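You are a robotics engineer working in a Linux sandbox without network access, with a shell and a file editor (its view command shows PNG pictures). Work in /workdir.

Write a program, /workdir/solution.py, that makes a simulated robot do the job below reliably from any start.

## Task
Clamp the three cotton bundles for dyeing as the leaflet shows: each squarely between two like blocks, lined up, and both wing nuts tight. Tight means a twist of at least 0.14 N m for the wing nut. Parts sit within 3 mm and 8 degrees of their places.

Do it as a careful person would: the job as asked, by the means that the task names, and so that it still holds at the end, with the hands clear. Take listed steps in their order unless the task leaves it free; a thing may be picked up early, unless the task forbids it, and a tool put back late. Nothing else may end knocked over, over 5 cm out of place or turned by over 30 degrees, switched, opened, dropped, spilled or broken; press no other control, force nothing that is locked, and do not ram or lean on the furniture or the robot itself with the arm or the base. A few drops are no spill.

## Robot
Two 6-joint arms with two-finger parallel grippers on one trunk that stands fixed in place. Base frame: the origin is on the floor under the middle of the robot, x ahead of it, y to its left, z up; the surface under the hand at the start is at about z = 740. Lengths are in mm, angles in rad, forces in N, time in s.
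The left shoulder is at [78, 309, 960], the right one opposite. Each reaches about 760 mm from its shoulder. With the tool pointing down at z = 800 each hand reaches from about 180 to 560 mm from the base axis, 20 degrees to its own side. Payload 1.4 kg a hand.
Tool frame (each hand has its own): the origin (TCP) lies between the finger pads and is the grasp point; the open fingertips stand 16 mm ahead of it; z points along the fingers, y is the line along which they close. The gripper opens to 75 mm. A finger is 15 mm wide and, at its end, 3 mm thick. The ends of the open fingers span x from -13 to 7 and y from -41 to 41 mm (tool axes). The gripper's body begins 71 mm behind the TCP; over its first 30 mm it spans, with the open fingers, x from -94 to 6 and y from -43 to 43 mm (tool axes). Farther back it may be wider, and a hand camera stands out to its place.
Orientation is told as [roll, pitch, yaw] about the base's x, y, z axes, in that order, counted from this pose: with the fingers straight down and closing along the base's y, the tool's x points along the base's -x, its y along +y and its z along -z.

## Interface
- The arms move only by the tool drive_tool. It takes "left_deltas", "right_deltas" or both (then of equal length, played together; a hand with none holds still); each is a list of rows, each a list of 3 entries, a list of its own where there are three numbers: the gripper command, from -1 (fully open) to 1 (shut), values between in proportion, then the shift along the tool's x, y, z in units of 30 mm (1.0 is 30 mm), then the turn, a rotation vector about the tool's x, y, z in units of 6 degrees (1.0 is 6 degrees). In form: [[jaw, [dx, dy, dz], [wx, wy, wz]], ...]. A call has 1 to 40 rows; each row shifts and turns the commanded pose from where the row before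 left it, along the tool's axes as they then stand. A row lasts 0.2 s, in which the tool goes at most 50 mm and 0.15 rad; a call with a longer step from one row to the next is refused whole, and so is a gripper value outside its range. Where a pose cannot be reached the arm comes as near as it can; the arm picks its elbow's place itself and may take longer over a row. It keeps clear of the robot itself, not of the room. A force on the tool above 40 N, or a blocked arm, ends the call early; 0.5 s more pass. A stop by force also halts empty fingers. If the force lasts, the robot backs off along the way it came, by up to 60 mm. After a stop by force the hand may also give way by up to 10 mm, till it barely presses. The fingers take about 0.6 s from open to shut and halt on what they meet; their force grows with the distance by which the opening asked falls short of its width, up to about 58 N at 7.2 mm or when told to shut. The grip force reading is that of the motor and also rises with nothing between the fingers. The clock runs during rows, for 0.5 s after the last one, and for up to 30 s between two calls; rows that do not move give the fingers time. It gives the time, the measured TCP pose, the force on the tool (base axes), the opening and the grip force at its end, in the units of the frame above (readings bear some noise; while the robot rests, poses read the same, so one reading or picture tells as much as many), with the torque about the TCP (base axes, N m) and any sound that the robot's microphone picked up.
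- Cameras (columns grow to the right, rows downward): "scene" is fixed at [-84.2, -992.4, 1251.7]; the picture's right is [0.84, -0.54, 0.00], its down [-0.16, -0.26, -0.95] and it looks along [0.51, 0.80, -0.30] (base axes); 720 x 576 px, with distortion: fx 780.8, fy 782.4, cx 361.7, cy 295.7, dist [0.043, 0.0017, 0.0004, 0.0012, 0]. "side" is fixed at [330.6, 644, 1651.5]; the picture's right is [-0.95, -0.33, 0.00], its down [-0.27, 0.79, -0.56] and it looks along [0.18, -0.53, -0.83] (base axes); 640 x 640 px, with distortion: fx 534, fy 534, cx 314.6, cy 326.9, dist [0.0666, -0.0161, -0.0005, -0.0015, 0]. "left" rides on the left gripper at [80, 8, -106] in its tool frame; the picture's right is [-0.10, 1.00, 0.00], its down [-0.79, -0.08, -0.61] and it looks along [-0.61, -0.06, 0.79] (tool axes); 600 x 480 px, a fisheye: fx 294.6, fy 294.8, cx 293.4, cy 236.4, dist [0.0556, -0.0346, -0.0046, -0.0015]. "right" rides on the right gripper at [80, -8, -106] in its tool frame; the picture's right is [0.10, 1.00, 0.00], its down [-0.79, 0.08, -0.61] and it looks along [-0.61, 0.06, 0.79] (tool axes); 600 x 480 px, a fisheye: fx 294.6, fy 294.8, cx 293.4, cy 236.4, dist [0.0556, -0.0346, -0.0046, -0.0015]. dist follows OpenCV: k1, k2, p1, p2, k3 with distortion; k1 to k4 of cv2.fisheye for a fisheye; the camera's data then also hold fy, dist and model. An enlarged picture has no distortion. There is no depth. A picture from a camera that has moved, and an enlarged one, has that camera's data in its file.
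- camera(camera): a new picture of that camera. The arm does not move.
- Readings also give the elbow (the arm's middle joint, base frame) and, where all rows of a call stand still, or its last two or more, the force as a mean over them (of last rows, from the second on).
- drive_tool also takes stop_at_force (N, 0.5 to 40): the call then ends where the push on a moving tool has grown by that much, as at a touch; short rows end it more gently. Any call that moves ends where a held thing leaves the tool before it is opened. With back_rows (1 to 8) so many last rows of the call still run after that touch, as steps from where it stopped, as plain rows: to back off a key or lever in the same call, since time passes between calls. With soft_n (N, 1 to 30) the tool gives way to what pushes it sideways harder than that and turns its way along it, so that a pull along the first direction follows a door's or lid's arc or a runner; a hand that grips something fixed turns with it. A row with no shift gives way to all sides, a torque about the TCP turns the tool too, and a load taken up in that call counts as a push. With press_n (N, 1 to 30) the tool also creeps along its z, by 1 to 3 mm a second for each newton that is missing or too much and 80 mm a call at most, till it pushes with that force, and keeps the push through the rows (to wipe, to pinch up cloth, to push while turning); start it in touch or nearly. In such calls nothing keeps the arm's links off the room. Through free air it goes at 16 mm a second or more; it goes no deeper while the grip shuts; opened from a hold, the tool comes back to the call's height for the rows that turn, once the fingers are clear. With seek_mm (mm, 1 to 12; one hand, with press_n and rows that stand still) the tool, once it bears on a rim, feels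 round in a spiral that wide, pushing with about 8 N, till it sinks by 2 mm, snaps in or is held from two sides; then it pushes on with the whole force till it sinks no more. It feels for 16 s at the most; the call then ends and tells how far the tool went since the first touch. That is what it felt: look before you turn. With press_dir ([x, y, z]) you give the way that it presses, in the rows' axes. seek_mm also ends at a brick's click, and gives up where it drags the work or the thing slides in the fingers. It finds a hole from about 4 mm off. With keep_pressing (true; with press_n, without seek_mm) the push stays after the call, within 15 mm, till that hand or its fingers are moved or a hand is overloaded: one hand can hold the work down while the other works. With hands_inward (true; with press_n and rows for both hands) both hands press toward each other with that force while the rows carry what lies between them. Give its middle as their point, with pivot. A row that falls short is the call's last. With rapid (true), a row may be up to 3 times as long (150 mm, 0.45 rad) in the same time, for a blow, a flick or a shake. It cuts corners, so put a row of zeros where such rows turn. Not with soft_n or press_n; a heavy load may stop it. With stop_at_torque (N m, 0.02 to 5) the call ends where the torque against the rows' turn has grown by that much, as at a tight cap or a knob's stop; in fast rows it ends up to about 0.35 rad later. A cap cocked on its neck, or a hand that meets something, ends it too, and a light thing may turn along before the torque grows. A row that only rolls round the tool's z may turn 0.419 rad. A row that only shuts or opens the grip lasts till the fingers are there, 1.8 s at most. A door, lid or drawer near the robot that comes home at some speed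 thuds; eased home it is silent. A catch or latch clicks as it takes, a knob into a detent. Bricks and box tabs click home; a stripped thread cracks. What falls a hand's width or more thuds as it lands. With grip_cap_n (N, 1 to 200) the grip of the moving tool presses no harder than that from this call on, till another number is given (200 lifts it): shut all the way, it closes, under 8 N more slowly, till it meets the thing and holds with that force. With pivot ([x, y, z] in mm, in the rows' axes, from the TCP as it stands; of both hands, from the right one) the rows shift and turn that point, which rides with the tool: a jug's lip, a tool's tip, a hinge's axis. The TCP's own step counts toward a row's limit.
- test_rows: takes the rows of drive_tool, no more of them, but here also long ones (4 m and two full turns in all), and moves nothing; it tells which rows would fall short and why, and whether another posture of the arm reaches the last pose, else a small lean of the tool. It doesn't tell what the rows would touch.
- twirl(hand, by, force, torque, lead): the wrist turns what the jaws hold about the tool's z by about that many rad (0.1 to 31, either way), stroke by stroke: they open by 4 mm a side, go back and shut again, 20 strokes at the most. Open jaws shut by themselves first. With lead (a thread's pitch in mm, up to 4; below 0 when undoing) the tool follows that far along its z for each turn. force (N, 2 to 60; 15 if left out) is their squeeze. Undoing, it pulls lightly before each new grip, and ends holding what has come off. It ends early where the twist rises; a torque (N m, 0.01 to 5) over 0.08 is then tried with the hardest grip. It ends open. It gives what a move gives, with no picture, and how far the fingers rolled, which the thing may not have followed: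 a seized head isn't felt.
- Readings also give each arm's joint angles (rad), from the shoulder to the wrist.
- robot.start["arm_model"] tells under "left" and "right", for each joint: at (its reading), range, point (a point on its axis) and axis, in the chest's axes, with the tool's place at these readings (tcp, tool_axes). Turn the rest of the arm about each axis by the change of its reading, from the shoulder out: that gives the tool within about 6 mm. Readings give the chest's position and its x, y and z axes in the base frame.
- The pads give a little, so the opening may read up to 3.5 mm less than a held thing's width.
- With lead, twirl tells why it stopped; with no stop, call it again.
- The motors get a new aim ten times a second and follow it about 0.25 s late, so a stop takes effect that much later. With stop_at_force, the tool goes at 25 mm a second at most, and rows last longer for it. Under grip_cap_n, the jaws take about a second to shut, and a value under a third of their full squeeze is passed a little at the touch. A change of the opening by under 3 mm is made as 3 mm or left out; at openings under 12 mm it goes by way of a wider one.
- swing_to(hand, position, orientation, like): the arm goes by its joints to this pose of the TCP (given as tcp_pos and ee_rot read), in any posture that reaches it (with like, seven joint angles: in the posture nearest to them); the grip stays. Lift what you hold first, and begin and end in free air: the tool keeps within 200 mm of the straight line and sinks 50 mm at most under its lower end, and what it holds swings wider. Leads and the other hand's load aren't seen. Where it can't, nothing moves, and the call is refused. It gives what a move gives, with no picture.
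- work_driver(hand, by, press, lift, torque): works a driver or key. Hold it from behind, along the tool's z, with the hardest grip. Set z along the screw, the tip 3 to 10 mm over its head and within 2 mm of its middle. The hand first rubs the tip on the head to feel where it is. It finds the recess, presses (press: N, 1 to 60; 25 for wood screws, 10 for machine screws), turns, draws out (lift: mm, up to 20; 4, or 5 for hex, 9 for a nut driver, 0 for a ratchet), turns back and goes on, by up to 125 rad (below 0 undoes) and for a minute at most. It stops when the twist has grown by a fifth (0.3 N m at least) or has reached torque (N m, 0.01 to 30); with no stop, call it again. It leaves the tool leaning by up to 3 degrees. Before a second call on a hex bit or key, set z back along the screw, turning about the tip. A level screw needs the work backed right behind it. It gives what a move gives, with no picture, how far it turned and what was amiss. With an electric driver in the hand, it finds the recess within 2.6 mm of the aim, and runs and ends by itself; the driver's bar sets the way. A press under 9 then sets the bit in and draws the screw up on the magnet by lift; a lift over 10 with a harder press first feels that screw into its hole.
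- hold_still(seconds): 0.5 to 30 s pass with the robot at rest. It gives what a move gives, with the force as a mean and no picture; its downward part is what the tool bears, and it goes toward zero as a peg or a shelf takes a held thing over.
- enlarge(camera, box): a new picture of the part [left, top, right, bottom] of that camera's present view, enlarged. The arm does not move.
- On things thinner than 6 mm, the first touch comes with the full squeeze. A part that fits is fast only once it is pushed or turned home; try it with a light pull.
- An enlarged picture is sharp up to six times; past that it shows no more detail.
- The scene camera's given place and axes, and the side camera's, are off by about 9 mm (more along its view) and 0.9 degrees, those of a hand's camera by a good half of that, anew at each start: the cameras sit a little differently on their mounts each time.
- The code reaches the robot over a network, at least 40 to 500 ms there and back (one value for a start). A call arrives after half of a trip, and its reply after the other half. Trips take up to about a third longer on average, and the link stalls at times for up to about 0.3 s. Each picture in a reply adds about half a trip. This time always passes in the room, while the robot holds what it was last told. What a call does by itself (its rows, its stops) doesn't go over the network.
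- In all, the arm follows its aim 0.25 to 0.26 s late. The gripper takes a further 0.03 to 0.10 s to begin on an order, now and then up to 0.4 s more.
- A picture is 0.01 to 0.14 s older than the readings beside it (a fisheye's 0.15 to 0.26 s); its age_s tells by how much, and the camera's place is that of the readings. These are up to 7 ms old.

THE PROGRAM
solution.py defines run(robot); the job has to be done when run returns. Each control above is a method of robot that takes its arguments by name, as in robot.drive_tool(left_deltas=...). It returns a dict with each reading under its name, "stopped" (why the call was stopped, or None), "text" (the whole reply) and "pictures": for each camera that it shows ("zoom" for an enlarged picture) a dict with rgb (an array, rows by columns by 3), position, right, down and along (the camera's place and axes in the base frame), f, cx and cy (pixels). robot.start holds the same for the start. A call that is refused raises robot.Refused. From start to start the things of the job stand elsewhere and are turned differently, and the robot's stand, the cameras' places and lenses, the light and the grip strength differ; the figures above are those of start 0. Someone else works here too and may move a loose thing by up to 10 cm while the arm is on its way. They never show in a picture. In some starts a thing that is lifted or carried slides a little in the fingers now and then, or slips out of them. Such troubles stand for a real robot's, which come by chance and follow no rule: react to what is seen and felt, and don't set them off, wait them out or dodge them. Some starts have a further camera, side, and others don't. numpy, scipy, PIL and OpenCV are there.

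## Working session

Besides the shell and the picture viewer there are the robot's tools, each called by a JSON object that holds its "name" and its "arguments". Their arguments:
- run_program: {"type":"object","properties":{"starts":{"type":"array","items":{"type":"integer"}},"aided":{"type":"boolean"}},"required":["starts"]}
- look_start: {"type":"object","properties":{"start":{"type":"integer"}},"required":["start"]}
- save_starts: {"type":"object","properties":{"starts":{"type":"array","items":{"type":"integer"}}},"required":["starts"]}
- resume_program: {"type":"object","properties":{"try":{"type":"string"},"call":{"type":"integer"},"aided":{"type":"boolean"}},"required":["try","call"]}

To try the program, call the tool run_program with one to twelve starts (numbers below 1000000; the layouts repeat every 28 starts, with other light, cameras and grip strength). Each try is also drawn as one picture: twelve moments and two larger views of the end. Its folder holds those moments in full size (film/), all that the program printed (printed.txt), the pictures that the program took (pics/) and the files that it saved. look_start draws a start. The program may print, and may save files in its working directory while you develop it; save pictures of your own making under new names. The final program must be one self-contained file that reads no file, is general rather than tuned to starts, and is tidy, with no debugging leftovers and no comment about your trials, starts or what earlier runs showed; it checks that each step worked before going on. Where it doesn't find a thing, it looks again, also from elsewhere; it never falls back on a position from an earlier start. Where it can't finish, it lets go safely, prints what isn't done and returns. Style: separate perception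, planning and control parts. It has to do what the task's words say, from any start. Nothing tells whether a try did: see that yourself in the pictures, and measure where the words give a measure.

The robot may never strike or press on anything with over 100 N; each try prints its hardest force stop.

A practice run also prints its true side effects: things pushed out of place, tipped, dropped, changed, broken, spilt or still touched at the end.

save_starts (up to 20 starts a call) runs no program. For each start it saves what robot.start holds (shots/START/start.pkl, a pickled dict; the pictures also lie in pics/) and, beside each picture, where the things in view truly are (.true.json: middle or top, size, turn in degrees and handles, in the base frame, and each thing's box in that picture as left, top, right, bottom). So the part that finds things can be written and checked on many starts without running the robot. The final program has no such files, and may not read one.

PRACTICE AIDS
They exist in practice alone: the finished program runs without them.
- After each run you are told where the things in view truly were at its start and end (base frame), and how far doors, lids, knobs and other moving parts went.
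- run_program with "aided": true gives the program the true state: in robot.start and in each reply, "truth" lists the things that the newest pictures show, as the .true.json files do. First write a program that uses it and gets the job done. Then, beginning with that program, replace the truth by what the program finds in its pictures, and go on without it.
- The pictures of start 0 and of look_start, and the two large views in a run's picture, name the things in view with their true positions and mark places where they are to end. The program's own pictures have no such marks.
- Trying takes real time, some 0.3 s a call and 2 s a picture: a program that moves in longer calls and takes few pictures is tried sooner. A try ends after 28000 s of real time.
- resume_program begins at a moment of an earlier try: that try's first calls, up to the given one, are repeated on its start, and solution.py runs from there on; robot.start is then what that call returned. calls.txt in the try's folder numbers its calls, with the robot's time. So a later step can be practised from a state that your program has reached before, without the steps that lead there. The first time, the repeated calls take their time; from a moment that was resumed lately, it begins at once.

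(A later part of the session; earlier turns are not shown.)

```bash
cd /workdir; cat dev/p7_job.py
```

```text
# ======================================================================================
# The job
# ======================================================================================

# Poses for looking over the table: azimuth to the arm's own side, radius, height, pitch.
LOOKOUTS = [(-22, 340, 930, 15), (-22, 460, 910, 15), (15, 400, 930, 15), (-45, 400, 900, 15),
            (0, 270, 900, 8), (35, 330, 900, 15), (0, 500, 880, 22)]
TRIES = 16
JUST_SET = spread(1.5, 1.5, 2.5, 2.5)
JOGGED = spread(0.7, 0.1, 0.05, 0.3)
STACKED = spread(1.5, 0.25, 0.3, 2.5)
SEATED = spread(0.35, 0.2, 0.2, 0.2)
DRAGGED = spread(4, 0.1, 0.05, 1.8)
FIRST_TURNS = [(60 * DEG, 0.5), (50 * DEG, 3), (70 * DEG, 1)]      # angle, and how far the nut is pressed on
MOST_STROKES = 30
ARM_STIFFNESS = 4.6                      # N to a millimetre of bending that the readings do not show
TIGHT, AMPLY_TIGHT = 0.14, 0.26          # N m


class Unfinished(Exception):
    """The job cannot be brought to its end."""


@dataclass
class Slot:
    """A place on the base, and the part that has been brought there."""
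    label: str
    shape: Shape
    place: np.ndarray
    tolerance: float = 2.0               # how far off the part may lie; it widens with each attempt
    lead: float = 0.0                    # how far beyond the place it is laid, as seen from the arm
    part: Part = None
    brought: list = field(default_factory=list)      # the part of each attempt
    tight: bool = False

    @property
    def is_pocket(self):
        return self.place[2, 3] < BOARD_TOP


def leaflet_slots():
    """The places in the order in which the leaflet fills them."""
    def blocks(label, z, **limits):
        return [Slot(f'{label} {shape.name} block', shape, shift(*POCKETS[shape.name], z), **limits)
                for shape in BLOCKS]

    bundles = [Slot(f'bundle on the {name} block', BUNDLE, shift(x, 0, POCKET_FLOOR + 16), tolerance=1.15)
               for name, (x, _) in POCKETS.items()]
    bar = Slot('bar', BAR, shift(z=POCKET_FLOOR + 52))
    nuts = [Slot(f'wing nut by the {name} blocks', NUT, shift(x, 0, BAR_TOP))
            for name, x in zip(('round', 'triangle'), STUDS)]
    # The bar may carry the upper blocks along by the play of its holes, toward the arm that turns the nuts.
    upper = blocks('upper', POCKET_FLOOR + 36, tolerance=0.9, lead=0.7)
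    return blocks('lower', POCKET_FLOOR) + bundles + upper + [bar] + nuts


class Job:
    def __init__(self, robot):
        self.scene = Scene(robot)
        self.base = self.scene.base
        self.planner = Planner(self.scene)
        self.hands = {arm: Hand(robot, self.planner, arm) for arm in self.scene.arms}
        self.slots = leaflet_slots()
        self.taken_from = None

    def hand_for(self, arm):
        """This arm's hand, once the other one is out of its way."""
        for other, hand in self.hands.items():
            if other is not arm and not hand.parked():
                hand.park()
        return self.hands[arm]

    # ---------------------------------------------------------------- looking

    def look_from(self, arm, azimuth, radius, z, pitch):
        hand = self.hand_for(arm)
        azimuth *= DEG * arm.side
        hand.set_opening(WIDEST_OPENING)
        hand.travel(tool_pose(arm.point(azimuth, radius, z), azimuth, pitch * DEG))
        if not arm.calibrated:
            self.scene.calibrate_camera(arm)
        self.scene.scan(arm)

    def search(self):
        """Look from one place after another until every part is found."""
        for lookout, arm in itertools.product(LOOKOUTS, self.scene.arms):
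            if not self.scene.missing():
                return
            self.look_from(arm, *lookout)

    def survey(self):
        for arm in self.scene.arms:
            self.scene.calibrate_camera(arm)
            self.scene.scan(arm)
        for arm, lookout in itertools.product(self.scene.arms, LOOKOUTS[:3]):
            self.look_from(arm, *lookout)
        self.search()
        for arm in self.scene.arms:
            arm.errors.loosen(0.2 * ARM_ERRORS)
        return True

    def inspect(self, arm, part):
        """Measure a part that the hand stands over."""
        (part if part.holder is None else self.base).local.loosen(NUDGED)
        seen = part in self.scene.scan(arm)
        if part.found and (part.holder is not None or part.shape is NUT):
            seen = self.scene.measure_closely(arm, part)
        if not seen and part.holder is self.base:
            self.hands[arm].rise(LOOK_HEIGHT)
            seen = self.scene.measure_afresh(arm, part)
        if not seen:
            part.put(None, part.pose, ON_TABLE)
            part.found = False
            raise Trouble(f'the {part.shape.name} is not where it was')

    def check_hold(self, arm, part):
        """Measure how the part sits in the fingers."""
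        if not self.scene.measure_in_hand(arm, part):
            raise Trouble(f'the {part.shape.name} is not seen in the hand')

    # ---------------------------------------------------------------- taking and setting down

    def stand_over(self, hand, part, grasp):
        """Bring the tool by sight to above a pose that is given in the part's frame; gives that pose."""
        planned = part.pose
        tool = planned @ grasp
        for _ in range(3):
            hand.travel(shift(z=LOOK_HEIGHT) @ tool)
            self.inspect(hand.arm, part)
            aimed, tool = tool, part.shape.turned_like(part.pose, planned) @ grasp
            change = twist_between(aimed, tool)
            if length(change[:3]) > 30 or length(change[3:]) > 0.3:
                break
            if length(change[:3]) < 2.5:
                return tool
        raise Trouble(f'the {part.shape.name} has moved')

    def take(self, part, move):
        hand, grip = self.hand_for(move.arm), GRIPS[part.shape.name]
        self.planner.failed_grasps.append(part.pose @ move.grasp)
        hand.set_opening(grip.opening)
        tool = self.stand_over(hand, part, move.grasp)
        if self.planner.clearance(gripper_shape(grip.opening), tool, part) < 0.5:
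            raise Trouble(f'no room to take the {part.shape.name}')
        hand.drive([tool], speed=SLOW)
        if abs(hand.close(grip.force) - grip.width + 1) > 5:
            raise Trouble(f'the fingers missed the {part.shape.name}')
        self.planner.failed_grasps.pop()
        if part.holder is None:
            self.taken_from = flat_on_table(part.pose)
        part.put(hand.arm, part.pose, spread(1.5, 0.5, 1.5, 2))
        if part.shape is BAR:
            part.local.reset(squared_in_jaws(part.local.value), 0.6 * part.play())
        hand.rise(LOOK_HEIGHT)

    def let_go(self, hand, part, holder):
        part.put(holder, part.pose, JUST_SET)
        hand.open(GRIPS[part.shape.name].release)
        hand.rise(LOOK_HEIGHT)

    def set_down(self, part, goal):
        """Set a held part on the table."""
        hand = self.hands[part.holder]
        goal = self.planner.best_turn(hand.arm, part, goal, inverse(part.local.value))[1]
        hand.travel(shift(z=LOOK_HEIGHT) @ goal @ inverse(part.local.value))
        self.scene.scan(hand.arm)
        if not self.scene.measure_in_hand(hand.arm, part) and not hand.feels(part):
            raise Trouble(f'the {part.shape.name} has slipped out of the hand')
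        hand.touch_down(goal @ inverse(part.local.value))
        self.let_go(hand, part, None)
        part.put(None, flat_on_table(part.pose), NUDGED)

    def draw_in(self, part, arm, tools):
        """Set the shut fingers on the part or behind it, and draw it along."""
        hand, planned = self.hand_for(arm), part.position
        hand.set_opening(GRIPS[part.shape.name].opening)
        self.stand_over(hand, part, inverse(part.pose) @ tools[0])
        tools = [shift(*part.position - planned) @ tool for tool in tools]
        hand.close(20)
        tips = apply(tools[0], SHUT_TIPS)
        draw = hand.hook if tips[:, 2].min() < part.position[2] + 2 * HOOK_HEIGHT else hand.drag
        step = apply(draw(tools), SHUT_TIPS).mean(0) - tips.mean(0)
        part.put(None, shift(*step[:2]) @ part.pose, spread(8, 0.3, 0.3, 10))
        hand.rise(LOOK_HEIGHT)
        hand.open(WIDEST_OPENING)
        self.inspect(arm, part)

    def bring(self, part, receiver, final_goal=None, kept_free=()):
        """Bring a part to where the receiving arm can take it, or a step nearer to that."""
        if move := self.planner.relay(part, receiver, final_goal, kept_free):
            self.take(part, move)
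            self.set_down(part, move.goal)
        elif way := self.planner.drag(part, receiver):
            self.draw_in(part, *way)
        else:
            raise Trouble(f'no way to move the {part.shape.name}')

    # ---------------------------------------------------------------- the base

    def slide_base(self, path):
        move = self.planner.stud_grasp(path)
        if move is None:
            raise Trouble('no stud is within reach')
        hand = self.hand_for(move.arm)
        hand.set_opening(40)
        hand.drive([self.stand_over(hand, self.base, move.grasp)], speed=SLOW)
        if not 2 < hand.close(STUD_GRIP.force) < 9:
            raise Trouble('the fingers missed the stud')
        hand.drive([place @ move.grasp for place in path], speed=SLOW)
        self.base.put(None, path[-1], spread(8, 0.3, 0.3, 8))
        hand.open(40)
        hand.rise(LOOK_HEIGHT + 20)
        self.inspect(hand.arm, self.base)

    def position_base(self, leeway=0):
        """One step toward having the base where an arm reaches all of it; tells whether it is there."""
        if not self.base.found:
            raise Trouble('the base is not found')
        if self.planner.stretch(self.planner.builder(self.base.pose), self.base.pose)[0] <= leeway:
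            return True
        path, in_way = self.planner.base_move()
        if in_way:
            self.bring(in_way[0], self.planner.builder(path[-1]), kept_free=[(BASE, place) for place in path])
        elif path:
            self.slide_base(path)
        return path is None

    # ---------------------------------------------------------------- stacking

    def sight(self, arm, part):
        """Measure both the held part and the base."""
        self.base.local.loosen(JOGGED)
        part.local.loosen(0.3 * IN_FINGERS)
        if part.shape is NUT:
            self.scene.measure_clamp(arm)
            return self.scene.measure_stud(arm, part)
        seen = any(other is self.base or other.settled for other in self.scene.scan(arm))
        self.check_hold(arm, part)
        return seen

    def line_up(self, hand, part, place, within, rounds=5):
        """Bring the held part by sight to a place in the base's frame."""
        for _ in range(rounds):
            hand.travel(self.base.pose @ place @ inverse(part.local.value))
            if not self.sight(hand.arm, part) and within > 2:
                self.base.found = False
                raise Trouble('the base is not where it was')
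            miss = twist_between(self.base.pose @ place, part.pose)
            log('  line_up', _fmt(miss))
            if length(miss[:2]) < within and 20 * abs(miss[5]) < within:
                return

    def aim(self, slot):
        """Where in the base's frame the slot's part is to be laid."""
        azimuth = self.planner.builder(self.base.pose).polar(self.base.position)[0]
        return shift(*slot.lead * heading(azimuth - yaw_of(self.base.pose))) @ slot.place

    def insert(self, part, slot):
        hand = self.hands[part.holder]
        goal = self.planner.best_turn(hand.arm, part, self.base.pose @ self.aim(slot), inverse(part.local.value))[1]
        place = inverse(self.base.pose) @ goal
        self.line_up(hand, part, shift(z=35) @ place, 6)
        if slot.is_pocket:
            self.line_up(hand, part, shift(z=10) @ place, 0.5)
            hand.drive([self.base.pose @ shift(z=-0.5) @ place @ inverse(part.local.value)], speed=CREEP)
        else:
            self.line_up(hand, part, shift(z=16) @ place, 2)
            self.line_up(hand, part, shift(z=1.5) @ place, 0.6 * slot.tolerance, rounds=8)
        log('  down', _fmt(twist_between(self.base.pose @ place, part.pose)))
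        self.let_go(hand, part, self.base)
        if not slot.is_pocket:
            part.local.reset(level_pose(*part.local.value[:2, 3], place[2, 3], yaw_of(part.local.value)), STACKED)
        self.inspect(hand.arm, part)

    def watch(self, hand, stands, bar):
        """Measure the bar and the base from each stand; gives where its holes are from the studs' tips."""
        self.base.local.loosen(0.5 * JOGGED)
        bar.local.loosen(0.3 * bar.play())
        if isinstance(bar.holder, Arm):
            bar.holder.drift.loosen(0.5 * DRIFT)
        seen = False
        for stand in sorted(stands, key=lambda stand: length((stand - hand.arm.pose)[:3, 3])):
            if length((stand - hand.arm.pose)[:3, 3]) > 15:
                hand.travel(stand)
            seen |= self.scene.measure_ends(hand.arm, bar)
        if not seen:
            raise Trouble('the bar is not seen over the base')
        holes = apply(inverse(self.base.pose) @ bar.pose, [(x, 0, 0) for x in STUDS])
        misses = holes[np.argsort(holes[:, 0])] - [(x, 0, STUD_TOP) for x in STUDS]
        log('  watch', misses[0], misses[1], _err(self, bar)[-45:])
        return misses

    def fit_bar(self, bar, slot):
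        hand = self.hands[bar.holder]
        goal = self.planner.best_turn(hand.arm, bar, self.base.pose @ slot.place, inverse(bar.local.value))[1]
        turned = pose((inverse(self.base.pose) @ goal)[:3, :3])

        def over_studs(first, second):
            """The tool's pose at which the holes are so high over the studs' tips."""
            lean = shift(z=STUD_TOP + (first + second) / 2) @ turn(y=(first - second) / (STUDS[1] - STUDS[0]))
            return self.base.pose @ lean @ turned @ inverse(bar.local.value)

        def engage(end, *heights):
            hand.drive([over_studs(*heights)], speed=CREEP)
            for width in (3.0, 4.5, None):
                if watch()[end, 2] < -2.8:
                    return True
                if width:
                    hand.stir(over_studs(*heights), width)
            return False

        hand.travel(over_studs(22, 28))
        watcher = next(other for other in self.hands.values() if other is not hand)
        watcher.set_opening(WIDEST_OPENING)
        stands = self.planner.watch_poses(watcher.arm, hand.arm, over_studs(8, 8))
        watch = functools.partial(self.watch, watcher, stands, bar)
        for _ in range(4):
            watch()
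            for _ in range(3):
                hand.travel(over_studs(4, 10))
                if np.abs((watch() - [(0, 0, 4), (0, 0, 10)]) * (1, 1, 0.5)).max() < 1.0:
                    break
            if engage(0, -5, 3) and engage(1, -7, -5):
                hand.drive([over_studs(-12, -12)], speed=CREEP)
                if watch()[:, 2].max() < -8:
                    break
            hand.rise(30, CREEP)
        else:
            raise Trouble('the bar does not go over the studs')
        hand.drive([over_studs(*[slot.place[2, 3] - STUD_TOP - 0.5] * 2)], speed=CREEP)
        self.let_go(hand, bar, self.base)
        watch()

    def sits(self, part, slot):
        if part.shape is NUT:
            return part.holder is self.base
        miss = twist_between(slot.shape.turned_like(self.aim(slot), part.local.value), part.local.value)
        log('  sits', slot.label, _fmt(miss))
        allowed = min(slot.tolerance + 0.2 * (len(slot.brought) - 1), 2.4)
        level = abs(miss[2]) < 2.5 and length(miss[3:5]) < 3.5 * DEG
        return level and length(miss[:2]) < allowed and abs(miss[5]) < 4 * DEG

    def fill(self, slot):
        """One step toward having a part in the slot; tells whether it is there."""
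        if not self.position_base(leeway=12 if slot.shape is not NUT else math.inf):
            return False
        if slot.brought and not slot.brought[-1].found:
            # It is not on the table, so it may lie in the slot, and nothing else must be laid there.
            slot.brought[-1].put(self.base, self.base.pose @ slot.place, 2 * JUST_SET)
            slot.brought[-1].found = True
        used = [other.part for other in self.slots if other is not slot]
        parts = [part for part in self.scene.standing(*used) if part.shape is slot.shape]
        parts = [part for part in parts if part.holder is self.base] or parts
        if not parts:
            raise Trouble(f'no {slot.shape.name} is found')
        goal = self.base.pose @ slot.place
        moves = [(self.planner.direct(part, goal), part) for part in parts]
        moves = [(move, part) for move, part in moves if move]
        if not moves:
            part = min(parts, key=lambda part: min(arm.polar(part.position)[1] for arm in self.scene.arms))
            self.bring(part, self.planner.builder(self.base.pose), goal)
            return False
        move, part = min(moves, key=lambda option: option[0].cost)
        self.take(part, move)
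        self.check_hold(move.arm, part)
        slot.brought.append(part)
        {BAR: self.fit_bar, NUT: self.start_nut}.get(part.shape, self.insert)(part, slot)
        if not self.sits(part, slot):
            return False
        slot.part, part.settled = part, part.shape is not NUT
        if slot.is_pocket or part.shape is BAR:
            part.local.reset(slot.shape.turned_like(slot.place, part.local.value), SEATED)
        return True

    # ---------------------------------------------------------------- the nuts

    def height_on_base(self, part):
        return apply(inverse(self.base.pose), part.position)[2]

    def is_on_stud(self, hand, nut):
        """Whether the pressed nut has sunk over the stud's tip, allowing for the give of the arm."""
        give = max(0.0, hand.reply[hand.arm.name + '_force'][2]) / ARM_STIFFNESS
        self.base.local.loosen(DRAGGED)
        self.sight(hand.arm, nut)
        log('  pressed', _abs(shift(z=-STUD_TOP) @ inverse(self.base.pose) @ nut.pose), 'give %.1f' % give)
        return self.height_on_base(nut) + give < STUD_TOP - 2

    def start_nut(self, nut, slot):
        """Set the held nut on its stud and give it its first half turn."""
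        hand, tip = self.hands[nut.holder], shift(slot.place[0, 3], 0, STUD_TOP)
        for _ in range(4):
            room = self.planner.stroke_room(hand.arm, self.base.pose @ tip @ inverse(nut.local.value))
            place = tip @ turn(z=2 * STROKE_END - room)
            self.line_up(hand, nut, shift(z=30) @ place, 6)
            self.line_up(hand, nut, shift(z=12) @ place, 0.6)
            with contextlib.suppress(Trouble):
                hand.drive([self.base.pose @ shift(z=-2.5) @ place @ inverse(nut.local.value)], speed=CREEP)
            turned = sum(hand.screw(nut.position, angle, advance)[0] for angle, advance in FIRST_TURNS)
            if self.is_on_stud(hand, nut):
                break
            # The nut stays pressed while it is turned back, so that one which is wedged cannot swing the clamp round.
            hand.screw(nut.position, -turned, 0)
            hand.rise(25, CREEP)
            self.base.local.loosen(2 * DRAGGED)
        else:
            raise Trouble('the nut does not go on the stud')
        on_base = inverse(self.base.pose) @ nut.pose
        self.let_go(hand, nut, self.base)
        nut.local.reset(level_pose(tip[0, 3], 0, on_base[2, 3], yaw_of(on_base)), spread(0.2, 1.5, 0.5, 4))

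    def follow_nut(self, arm, nut):
        """Measure a nut on its stud, and the clamp, which may have been dragged or turned."""
        nut.local.loosen(spread(0, 0.2, 0, 6))
        self.base.local.loosen(DRAGGED)
        if not self.scene.measure_stud(arm, nut):
            self.base.local.loosen(4 * DRAGGED)
            if not (self.scene.measure_clamp(arm) and self.scene.measure_stud(arm, nut)):
                raise Trouble('the nut is not seen on its stud')
        log('  nut', _abs(nut.local.value), 'base', _abs(self.base.pose))

    def grip_nut(self, hand, nut, grasp):
        """Open the fingers, turn them back round the nut, and grip it for a new stroke.

        Looking from both ends of the stroke tells how the hand's axis leans from the stud's.
        """
        arm, grip = hand.arm, GRIPS['nut']
        hand.open(grip.release)
        self.follow_nut(arm, nut)
        hand.drive(self.planner.sweep(arm, arm.pose, self.planner.stroke_start(arm, nut.pose, grasp)))
        self.follow_nut(arm, nut)
        hand.drive([NUT.turned_like(nut.pose, arm.pose @ inverse(grasp)) @ grasp], speed=CREEP)
        if abs(hand.close(grip.force) - grip.width + 1) > 3:
            raise Trouble('the fingers missed the wings')

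    def turn_nut(self, hand, nut, home, torques):
        """One stroke, in smaller steps the nearer the nut is to tight; tells whether it came tight.

        The loose clamp slips on the table at about 0.25 N m, so a nut that turns the clamp along is tight too.
        A hand that keeps pulling one way rocks the clamp till the stacks creep, so the stroke draws toward home.
        """
        clamp_yaw, step = yaw_of(self.base.pose), math.pi
        hub, aim = apply(inverse(hand.arm.pose), nut.position), nut.position[:2]
        homeward = unit(home - aim) * min(1.2 * length(home - aim), 3.0)
        while (room := self.planner.stroke_room(hand.arm, hand.arm.pose)) > 3 * DEG:
            bearing = torques[-1] - np.median(torques) > 0.07
            if self.height_on_base(nut) < BAR_TOP + 2 or step < math.pi:
                step = 3 * DEG if bearing else 12 * DEG
            angle, axis = min(step, room), apply(hand.arm.pose, hub)
            aim = aim + homeward * angle / math.pi
            advance = THREAD_PITCH * angle / (2 * math.pi) + 0.25 * bearing
            turned, torque = hand.screw(axis, angle, advance, aim - axis[:2])
            if abs(hand.arm.opening - GRIPS['nut'].width) > 4:
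                raise Trouble('the wings slipped out of the fingers')
            nut.local.value = nut.local.value @ level_pose(0, 0, -THREAD_PITCH * turned / (2 * math.pi), -turned)
            torques.append(torque)
            held_up = turned < angle - 4 * DEG
            if torque > 0.11 or held_up:
                self.follow_nut(hand.arm, nut)
                twist = torque - np.median(torques)
                log('  twist %.2f' % twist, 'along %.1f' % (wrap(clamp_yaw - yaw_of(self.base.pose)) / DEG))
                if self.height_on_base(nut) < BAR_TOP + 3 and (
                        twist > AMPLY_TIGHT or torque > TIGHT and wrap(clamp_yaw - yaw_of(self.base.pose)) > 2.5 * DEG):
                    return True
                if held_up and step < math.pi:
                    raise Trouble('the hand is held up')
                step = min(step, 12 * DEG) if held_up else step
        return False

    def tighten(self, slot):
        """Screw the nut down stroke by stroke until it is tight."""
        nut, move = slot.part, self.planner.turning(slot.part)
        if move is None:
            raise Trouble('the nut is out of reach')
        hand, torques = self.hand_for(move.arm), [0.03]
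        hand.set_opening(GRIPS['nut'].release)
        hand.travel(shift(z=30) @ self.planner.stroke_start(hand.arm, nut.pose, move.grasp))
        self.follow_nut(hand.arm, nut)
        home = nut.position[:2]
        for _ in range(MOST_STROKES):
            self.grip_nut(hand, nut, move.grasp)
            if self.turn_nut(hand, nut, home, torques):
                hand.open(GRIPS['nut'].release)
                hand.rise(LOOK_HEIGHT)
                slot.tight = True
                return True
        raise Trouble('the nut does not come tight')

    # ---------------------------------------------------------------- the whole

    def empty_hands(self):
        """Put back what the hands hold, and note what they have lost."""
        for arm, hand in self.hands.items():
            for part in self.scene.parts:
                if part.holder is arm and hand.feels(part):
                    self.set_down(part, self.taken_from)
                elif part.holder is arm:
                    part.put(None, flat_on_table(part.pose), ON_TABLE)
                    part.found = False
            if hand.jaw > 0.99:
                hand.open(min(WIDEST_OPENING, arm.opening + 14))

    def recover(self, afresh):
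        """Empty the hands, and find what is missing, or else everything afresh."""
        self.empty_hands()
        if afresh:
            self.scene.forget()
        for arm, hand in self.hands.items():
            if arm.pose[2, 3] < TABLE_Z + 130 and self.scene.missing():
                hand.rise(TABLE_Z + 140 - arm.pose[2, 3], FAST)
                self.scene.scan(arm)
        self.search()

    def persist(self, step, *arguments):
        """Repeat a step until it tells that it is done."""
        trouble, troubles = None, 0
        for _ in range(TRIES):
            try:
                if trouble:
                    self.recover(afresh=troubles % 4 == 0)
                trouble = None
                if step(*arguments):
                    return
            except Trouble as error:
                trouble, troubles = error, troubles + 1
        raise Unfinished(trouble or 'a step did not work out')

    def stand_back(self):
        with contextlib.suppress(Trouble):
            self.empty_hands()
        for hand in self.hands.values():
            with contextlib.suppress(Trouble):
                hand.park()

    def run(self):
        try:
            self.persist(self.survey)
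            self.persist(self.position_base)
            for slot in self.slots:
                self.persist(self.fill, slot)
            for slot in self.slots[-2:]:
                self.persist(self.tighten, slot)
        except Unfinished as reason:
            print(f'Stopped: {reason}.')
        self.stand_back()
        undone = [f'the {slot.label} is not in place' for slot in self.slots if slot.part is None]
        undone += [f'the {slot.label} is not tight' for slot in self.slots[-2:] if not slot.tight]
        if undone:
            print('Not done: ' + '; '.join(undone) + '.')
        else:
            print('The three bundles are clamped and both wing nuts are tight.')


def run(robot):
    Job(robot).run()
```

```bash
cd /workdir; cat dev/p4_scene.py
```

```text
# ======================================================================================
# Perception: looking with the hands' cameras
# ======================================================================================

GOOD_SUPPORT = 0.5
FISHEYE_SIZE = np.array([600, 480])


def flat_on_table(place):
    return level_pose(*place[:2, 3], TABLE_Z, yaw_of(place))


class Scene:
    """All that is known of the arms, the table and the parts, and the ways to learn more."""

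    def __init__(self, robot):
        self.robot = robot
        self.estimate = Estimate()
        self.arms = [Arm(name, self.estimate, robot.start) for name in ('left', 'right')]
        kinds = BLOCKS * 2 + [BUNDLE] * 3 + [BAR, BASE] + [NUT] * 2
        self.parts = [Part(shape, self.estimate) for shape in kinds]
        self.base, self.bar = (self.parts[kinds.index(shape)] for shape in (BASE, BAR))
        self.table_outline = np.zeros((0, 2), np.float32)
        self.table_depth = 0.0

    def standing(self, *but):
        """The parts whose places are known and that no hand holds."""
        holders = (None, self.base) if self.base.found else (None,)
        return [part for part in self.parts if part.found and part.holder in holders and part not in but]

    def room_on_table(self, point):
        """How far a point lies inside the table's edge, and short of the leaflet that stands behind the parts."""
        inside = cv2.pointPolygonTest(self.table_outline, (float(point[0]), float(point[1])), True)
        return min(inside, self.table_depth - point[0])

    # ---------------------------------------------------------------- pictures

    def _view(self, arm, reply):
        view = View(next(iter(reply['pictures'].values())))
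        view.arm = arm
        arm.note_pose(view.pose @ inverse(arm.lens))         # a joint may have crept since the last move
        return view

    def wide_view(self, arm):
        return self._view(arm, self.robot.camera(camera=arm.name))

    def close_view(self, arm, points, border):
        """An enlarged picture that holds the points in the room, with so many pixels about them."""
        uv = arm.fisheye.pixels(apply(inverse(arm.pose @ arm.camera_in_tool().value), points))
        half = np.clip(np.ptp(uv, axis=0).max() / 2 + border, 50, 160)
        middle = np.clip((uv.min(0) + uv.max(0)) / 2, half, FISHEYE_SIZE - half)
        box = [int(side) for side in (*(middle - half), *(middle + half))]
        return self._view(arm, self.robot.enlarge(camera=arm.name, box=box))

    def _stage(self, view, part=None):
        """Give the view its present best pose, and as screens all that may hide the part."""
        tool = inverse(view.arm.camera_in_tool().value)
        view.pose = view.arm.pose @ inverse(tool)
        view.screens = [(finger_shape(round(view.arm.opening)), tool, 1.5), (PALM, tool, 2.0)]
        view.screens += [(gripper_shape(round(arm.opening)), inverse(view.pose) @ arm.pose, 3.0)
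                         for arm in self.arms if arm is not view.arm]
        for other in self.parts:
            if part is not None and other.found and other is not part:
                margin = 1.5 if other.position[2] > part.position[2] + 3 else -0.5
                if part is self.base and other.settled and other.local.value[2, 3] < BOARD_TOP:
                    margin = 4.0
                view.screens.append((other.shape, inverse(view.pose) @ other.pose, margin))

    def _in_camera(self, view, part):
        if part.holder is view.arm:
            return view.arm.camera_in_tool().inverse() @ part.local.uncertain()
        return (view.arm.uncertain() @ view.arm.camera_in_tool()).inverse() @ part.uncertain()

    # ---------------------------------------------------------------- measuring

    def calibrate_camera(self, arm):
        """Learn from the open fingers where the camera sits on the hand."""
        view = self._view(arm, self.robot.enlarge(camera=arm.name, box=[170, 120, 430, 380]))
        expected = arm.camera_in_tool().inverse()
        view.screens = [(PALM, expected.value, 8.0)]
        fingers, doubt = finger_shape(WIDEST_OPENING), self.estimate.doubt(expected)
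        fit = max((match(view, fingers, shift(z=depth) @ expected.value, doubt)
                   for depth in (0, -5, 5, -10, 10, -15, 15)), key=lambda fit: fit.support)
        arm.calibrated = fit.support > 0.7
        if arm.calibrated:
            self.estimate.absorb(expected, fit)

    def shown(self, view, part):
        """The share of the part's edges that the view should show."""
        self._stage(view, part)
        return project_edges(view, part.shape, inverse(view.pose) @ part.pose).shown

    def _fit(self, view, part, known=np.zeros((6, 6))):
        self._stage(view, part)
        expected = self._in_camera(view, part)
        doubt = np.linalg.inv(np.linalg.inv(self.estimate.doubt(expected)) + known)
        fit = match(view, part.shape, expected.value, doubt)
        if fit.shown < 0.12 and part.shape.radius < 60:
            fit.support = 0.0
        elif part.holder is not view.arm and colour_match(view, part.shape, fit.place) < 0.35:
            fit.support -= 0.22          # glare can wash a colour out, so very clear edges still count
        return fit

    def measure(self, view, part):
        """Look for the part about where it is thought to be, and learn from it if it is there."""
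        fit = self._fit(view, part)
        if fit.support < GOOD_SUPPORT:
            return False
        if self.estimate.weigh(self._in_camera(view, part), fit)[2] > 4.5:
            moved = self.base if part.settled else part
            moved.local.loosen(2 * moved.play())
            fit = max(self._fit(view, part), fit, key=lambda fit: fit.support)
        self.estimate.absorb(self._in_camera(view, part), fit)
        return True

    def _adopt(self, view, part, place):
        """Give the part the place of a patch, if its shape fits there."""
        before, fits, guesses = part.pose, [], [place]
        laden = any(other.holder is part for other in self.parts)
        if part is self.base:
            guesses.append(place @ turn(z=math.pi))
        if laden:
            guesses = [max(guesses, key=lambda guess: guess[:3, 0] @ before[:3, 0])]
        for guess in guesses:
            part.put(None, guess, ON_TABLE)
            sight = unit(apply(inverse(guess), view.pose[:3, 3]))
            known = np.diag([0, 0, 0, 0, 0, (3 * DEG) ** -2 if part.shape.radius > 60 else 0.0])
            known[:3, :3] = (np.eye(3) - np.outer(sight, sight)) / 4 ** 2
            fits.append(self._fit(view, part, known))
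        fit = max(fits, key=lambda fit: fit.support)
        if fit.support < (0.6 if part.shape in (BASE, NUT) else 0.75) or fit.shown < (0.4 if laden else 0.7):
            part.put(None, before, ON_TABLE)
            return False
        part.put(None, flat_on_table(view.pose @ fit.place), ON_TABLE)
        self.estimate.absorb(self._in_camera(view, part), fit)
        part.found = True
        self.table_depth = max(self.table_depth, apply(part.pose, part.shape.corners)[:, 0].max() + 25)
        return True

    def _taken(self, view, point):
        """Whether a known part stands at this point of the table or hides it."""
        for other in self.standing() + [part for part in self.parts if isinstance(part.holder, Arm)]:
            back = inverse(other.pose)
            if other.shape.hides(apply(back, view.pose[:3, 3]), apply(back, [point + (0, 0, 10)]), 7.0)[0]:
                return True
        return False

    def missing(self, *shapes):
        return [part for part in self.parts if not part.found and (part.shape in shapes or not shapes)]

    def _guesses(self, view, shape):
        """Places in the room at which the view may show a missing part of this shape."""
        if self.missing(shape):
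            self._stage(view)
            yield from list(patches(view, shape))[:6]
        if self.missing(shape) and shape is not NUT:
            self._stage(view, self.missing(shape)[0])
            yield from best_cover(view, shape)

    def discover(self, view):
        """Search a wide view for the parts whose places are not known."""
        for shape in BLOCKS + [BUNDLE, BASE, BAR, NUT]:
            for place in self._guesses(view, shape):
                self._stage(view)
                point = place[:3, 3]
                clear = view.shows(apply(inverse(view.pose), [point]))[0] and not self._taken(view, point)
                if self.missing(shape) and clear and length(point - view.pose[:3, 3]) < 560:
                    part = min(self.missing(shape), key=lambda part: length(part.position - point))
                    closer = self.close_view(view.arm, [point + (0, 0, 10)], 50) if shape is NUT else view
                    self._adopt(closer, part, place)

    def _note_table(self, view):
        self._stage(view)
        mask = cv2.erode((view.share('table') > 0.7).astype(np.uint8), np.ones((7, 7)))
        _, labels, stats, _ = cv2.connectedComponentsWithStats(mask)
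        large = np.isin(labels, np.flatnonzero(stats[1:, cv2.CC_STAT_AREA] > 3000) + 1)
        ground = view.on_level(np.argwhere(large)[::7, ::-1], TABLE_Z)
        ground = ground[np.linalg.norm(ground - view.pose[:3, 3], axis=1) < 410, :2].astype(np.float32)
        if len(ground):
            self.table_outline = cv2.convexHull(np.vstack([self.table_outline, ground]))[:, 0]

    def measure_closely(self, arm, part):
        """Measure the part, and the settled ones under it, in one enlarged picture."""
        under = [other for other in self.standing(part)
                 if other.settled and length((other.position - part.position)[:2]) < 20]
        view = self.close_view(arm, np.vstack([apply(each.pose, each.shape.corners) for each in [part] + under]), 14)
        for other in under:
            if self.shown(view, other) > 0.2:
                self.measure(view, other)
        return self.measure(view, part)

    def measure_afresh(self, arm, part):
        """Measure the part in a wide view, with more doubt of where it lies on its holder."""
        part.local.loosen(2 * part.play())
        return self.measure(self.wide_view(arm), part)

    def measure_in_hand(self, arm, part):
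        return self.measure_closely(arm, part) or self.measure_afresh(arm, part)

    def measure_ends(self, arm, bar):
        """Measure the base and the bar over it, in an enlarged picture of each end; tells whether the bar was seen."""
        box = np.array([(x, y, z) for x in (-30, 30) for y, z in ((-36, 0), (36, 0), (0, 130))])
        eye, seen = apply(arm.pose, arm.lens[:3, 3]), False
        for x in sorted(STUDS, key=lambda x: length(apply(self.base.pose, (x, 0, 0)) - eye)):
            view = self.close_view(arm, apply(self.base.pose, box + (x, 0, 0)), 6)
            view.depth_error = 0.02
            self.measure(view, self.base)
            seen |= self.measure(view, bar)
        return seen

    def measure_clamp(self, arm):
        """Measure the base and the bar on it in a wide view."""
        view = self.wide_view(arm)
        return any([self.measure(view, part) for part in (self.bar, self.base)])

    def measure_stud(self, arm, nut):
        """Measure a nut, and the bar and the stud under it, in one enlarged picture."""
        x = math.copysign(STUDS[1], apply(inverse(self.base.pose), nut.position)[0])
        about = apply(self.base.pose, [(x + a, b, BAR_TOP) for a in (-22, 22) for b in (-22, 22)])
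        view = self.close_view(arm, np.vstack([about, apply(nut.pose, NUT.corners)]), 4)
        bar_seen, _, nut_seen = (self.measure(view, part) for part in (self.bar, self.base, nut))
        return bar_seen and nut_seen

    def _soundest_first(self, view, parts):
        """The parts in the order in which to measure them.

        While the camera's pose is in doubt, a part that has been moved, or whose twin is taken for it,
        would mislead the estimate; so those go first that lie off their places as most others do.
        """
        if all(np.trace(self.estimate.doubt(self._in_camera(view, part))[:3, :3]) > 7 ** 2 for part in parts):
            fits = {part: self._fit(view, part) for part in parts}
            offsets = {part: unit(fit.place[:3, 3]) - unit(self._in_camera(view, part).value[:3, 3])
                       for part, fit in fits.items() if fit.support > GOOD_SUPPORT}
            common = np.median([np.zeros(3), *offsets.values()], axis=0)
            return sorted(parts, key=lambda part: length(offsets.get(part, 1.0) - common))
        return sorted(parts, key=lambda part: length(part.position - view.arm.pose[:3, 3]) - part.shape.radius)

    def scan(self, arm):
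        """Take a wide view: follow up the standing parts, note which are gone, find missing ones.

        Gives the parts that were seen.
        """
        def distance(part):
            return length(part.position - view.pose[:3, 3])

        view = self.wide_view(arm)
        shown = {part: self.shown(view, part) for part in self.standing() if part.holder is None or part.settled}
        in_view = [part for part in shown if shown[part] > (0.12 if part is self.base else 0.3)
                   and distance(part) < (260 if part.shape is NUT else 480)]
        seen = []
        for part in self._soundest_first(view, in_view):
            if self.measure(view, part):
                seen.append(part)
            elif shown[part] > 0.75 and distance(part) < 380 and part.shape is not NUT and not part.settled:
                part.found = False
        unknown = self.missing()
        self.discover(view)
        seen += [part for part in unknown if part.found]
        if len(seen) > 1:
            self._note_table(view)
        return seen

    def forget(self):
        """Doubt what has been learnt of the arms, and where things stand on the table."""
        for arm in self.arms:
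            arm.errors.loosen(0.5 * ARM_ERRORS)
        for part in self.standing():
            if part.holder is None and not any(other.holder is part for other in self.parts):
                part.put(None, part.pose, ON_TABLE)
                part.found = False
        self.base.local.loosen(5 * NUDGED)
```

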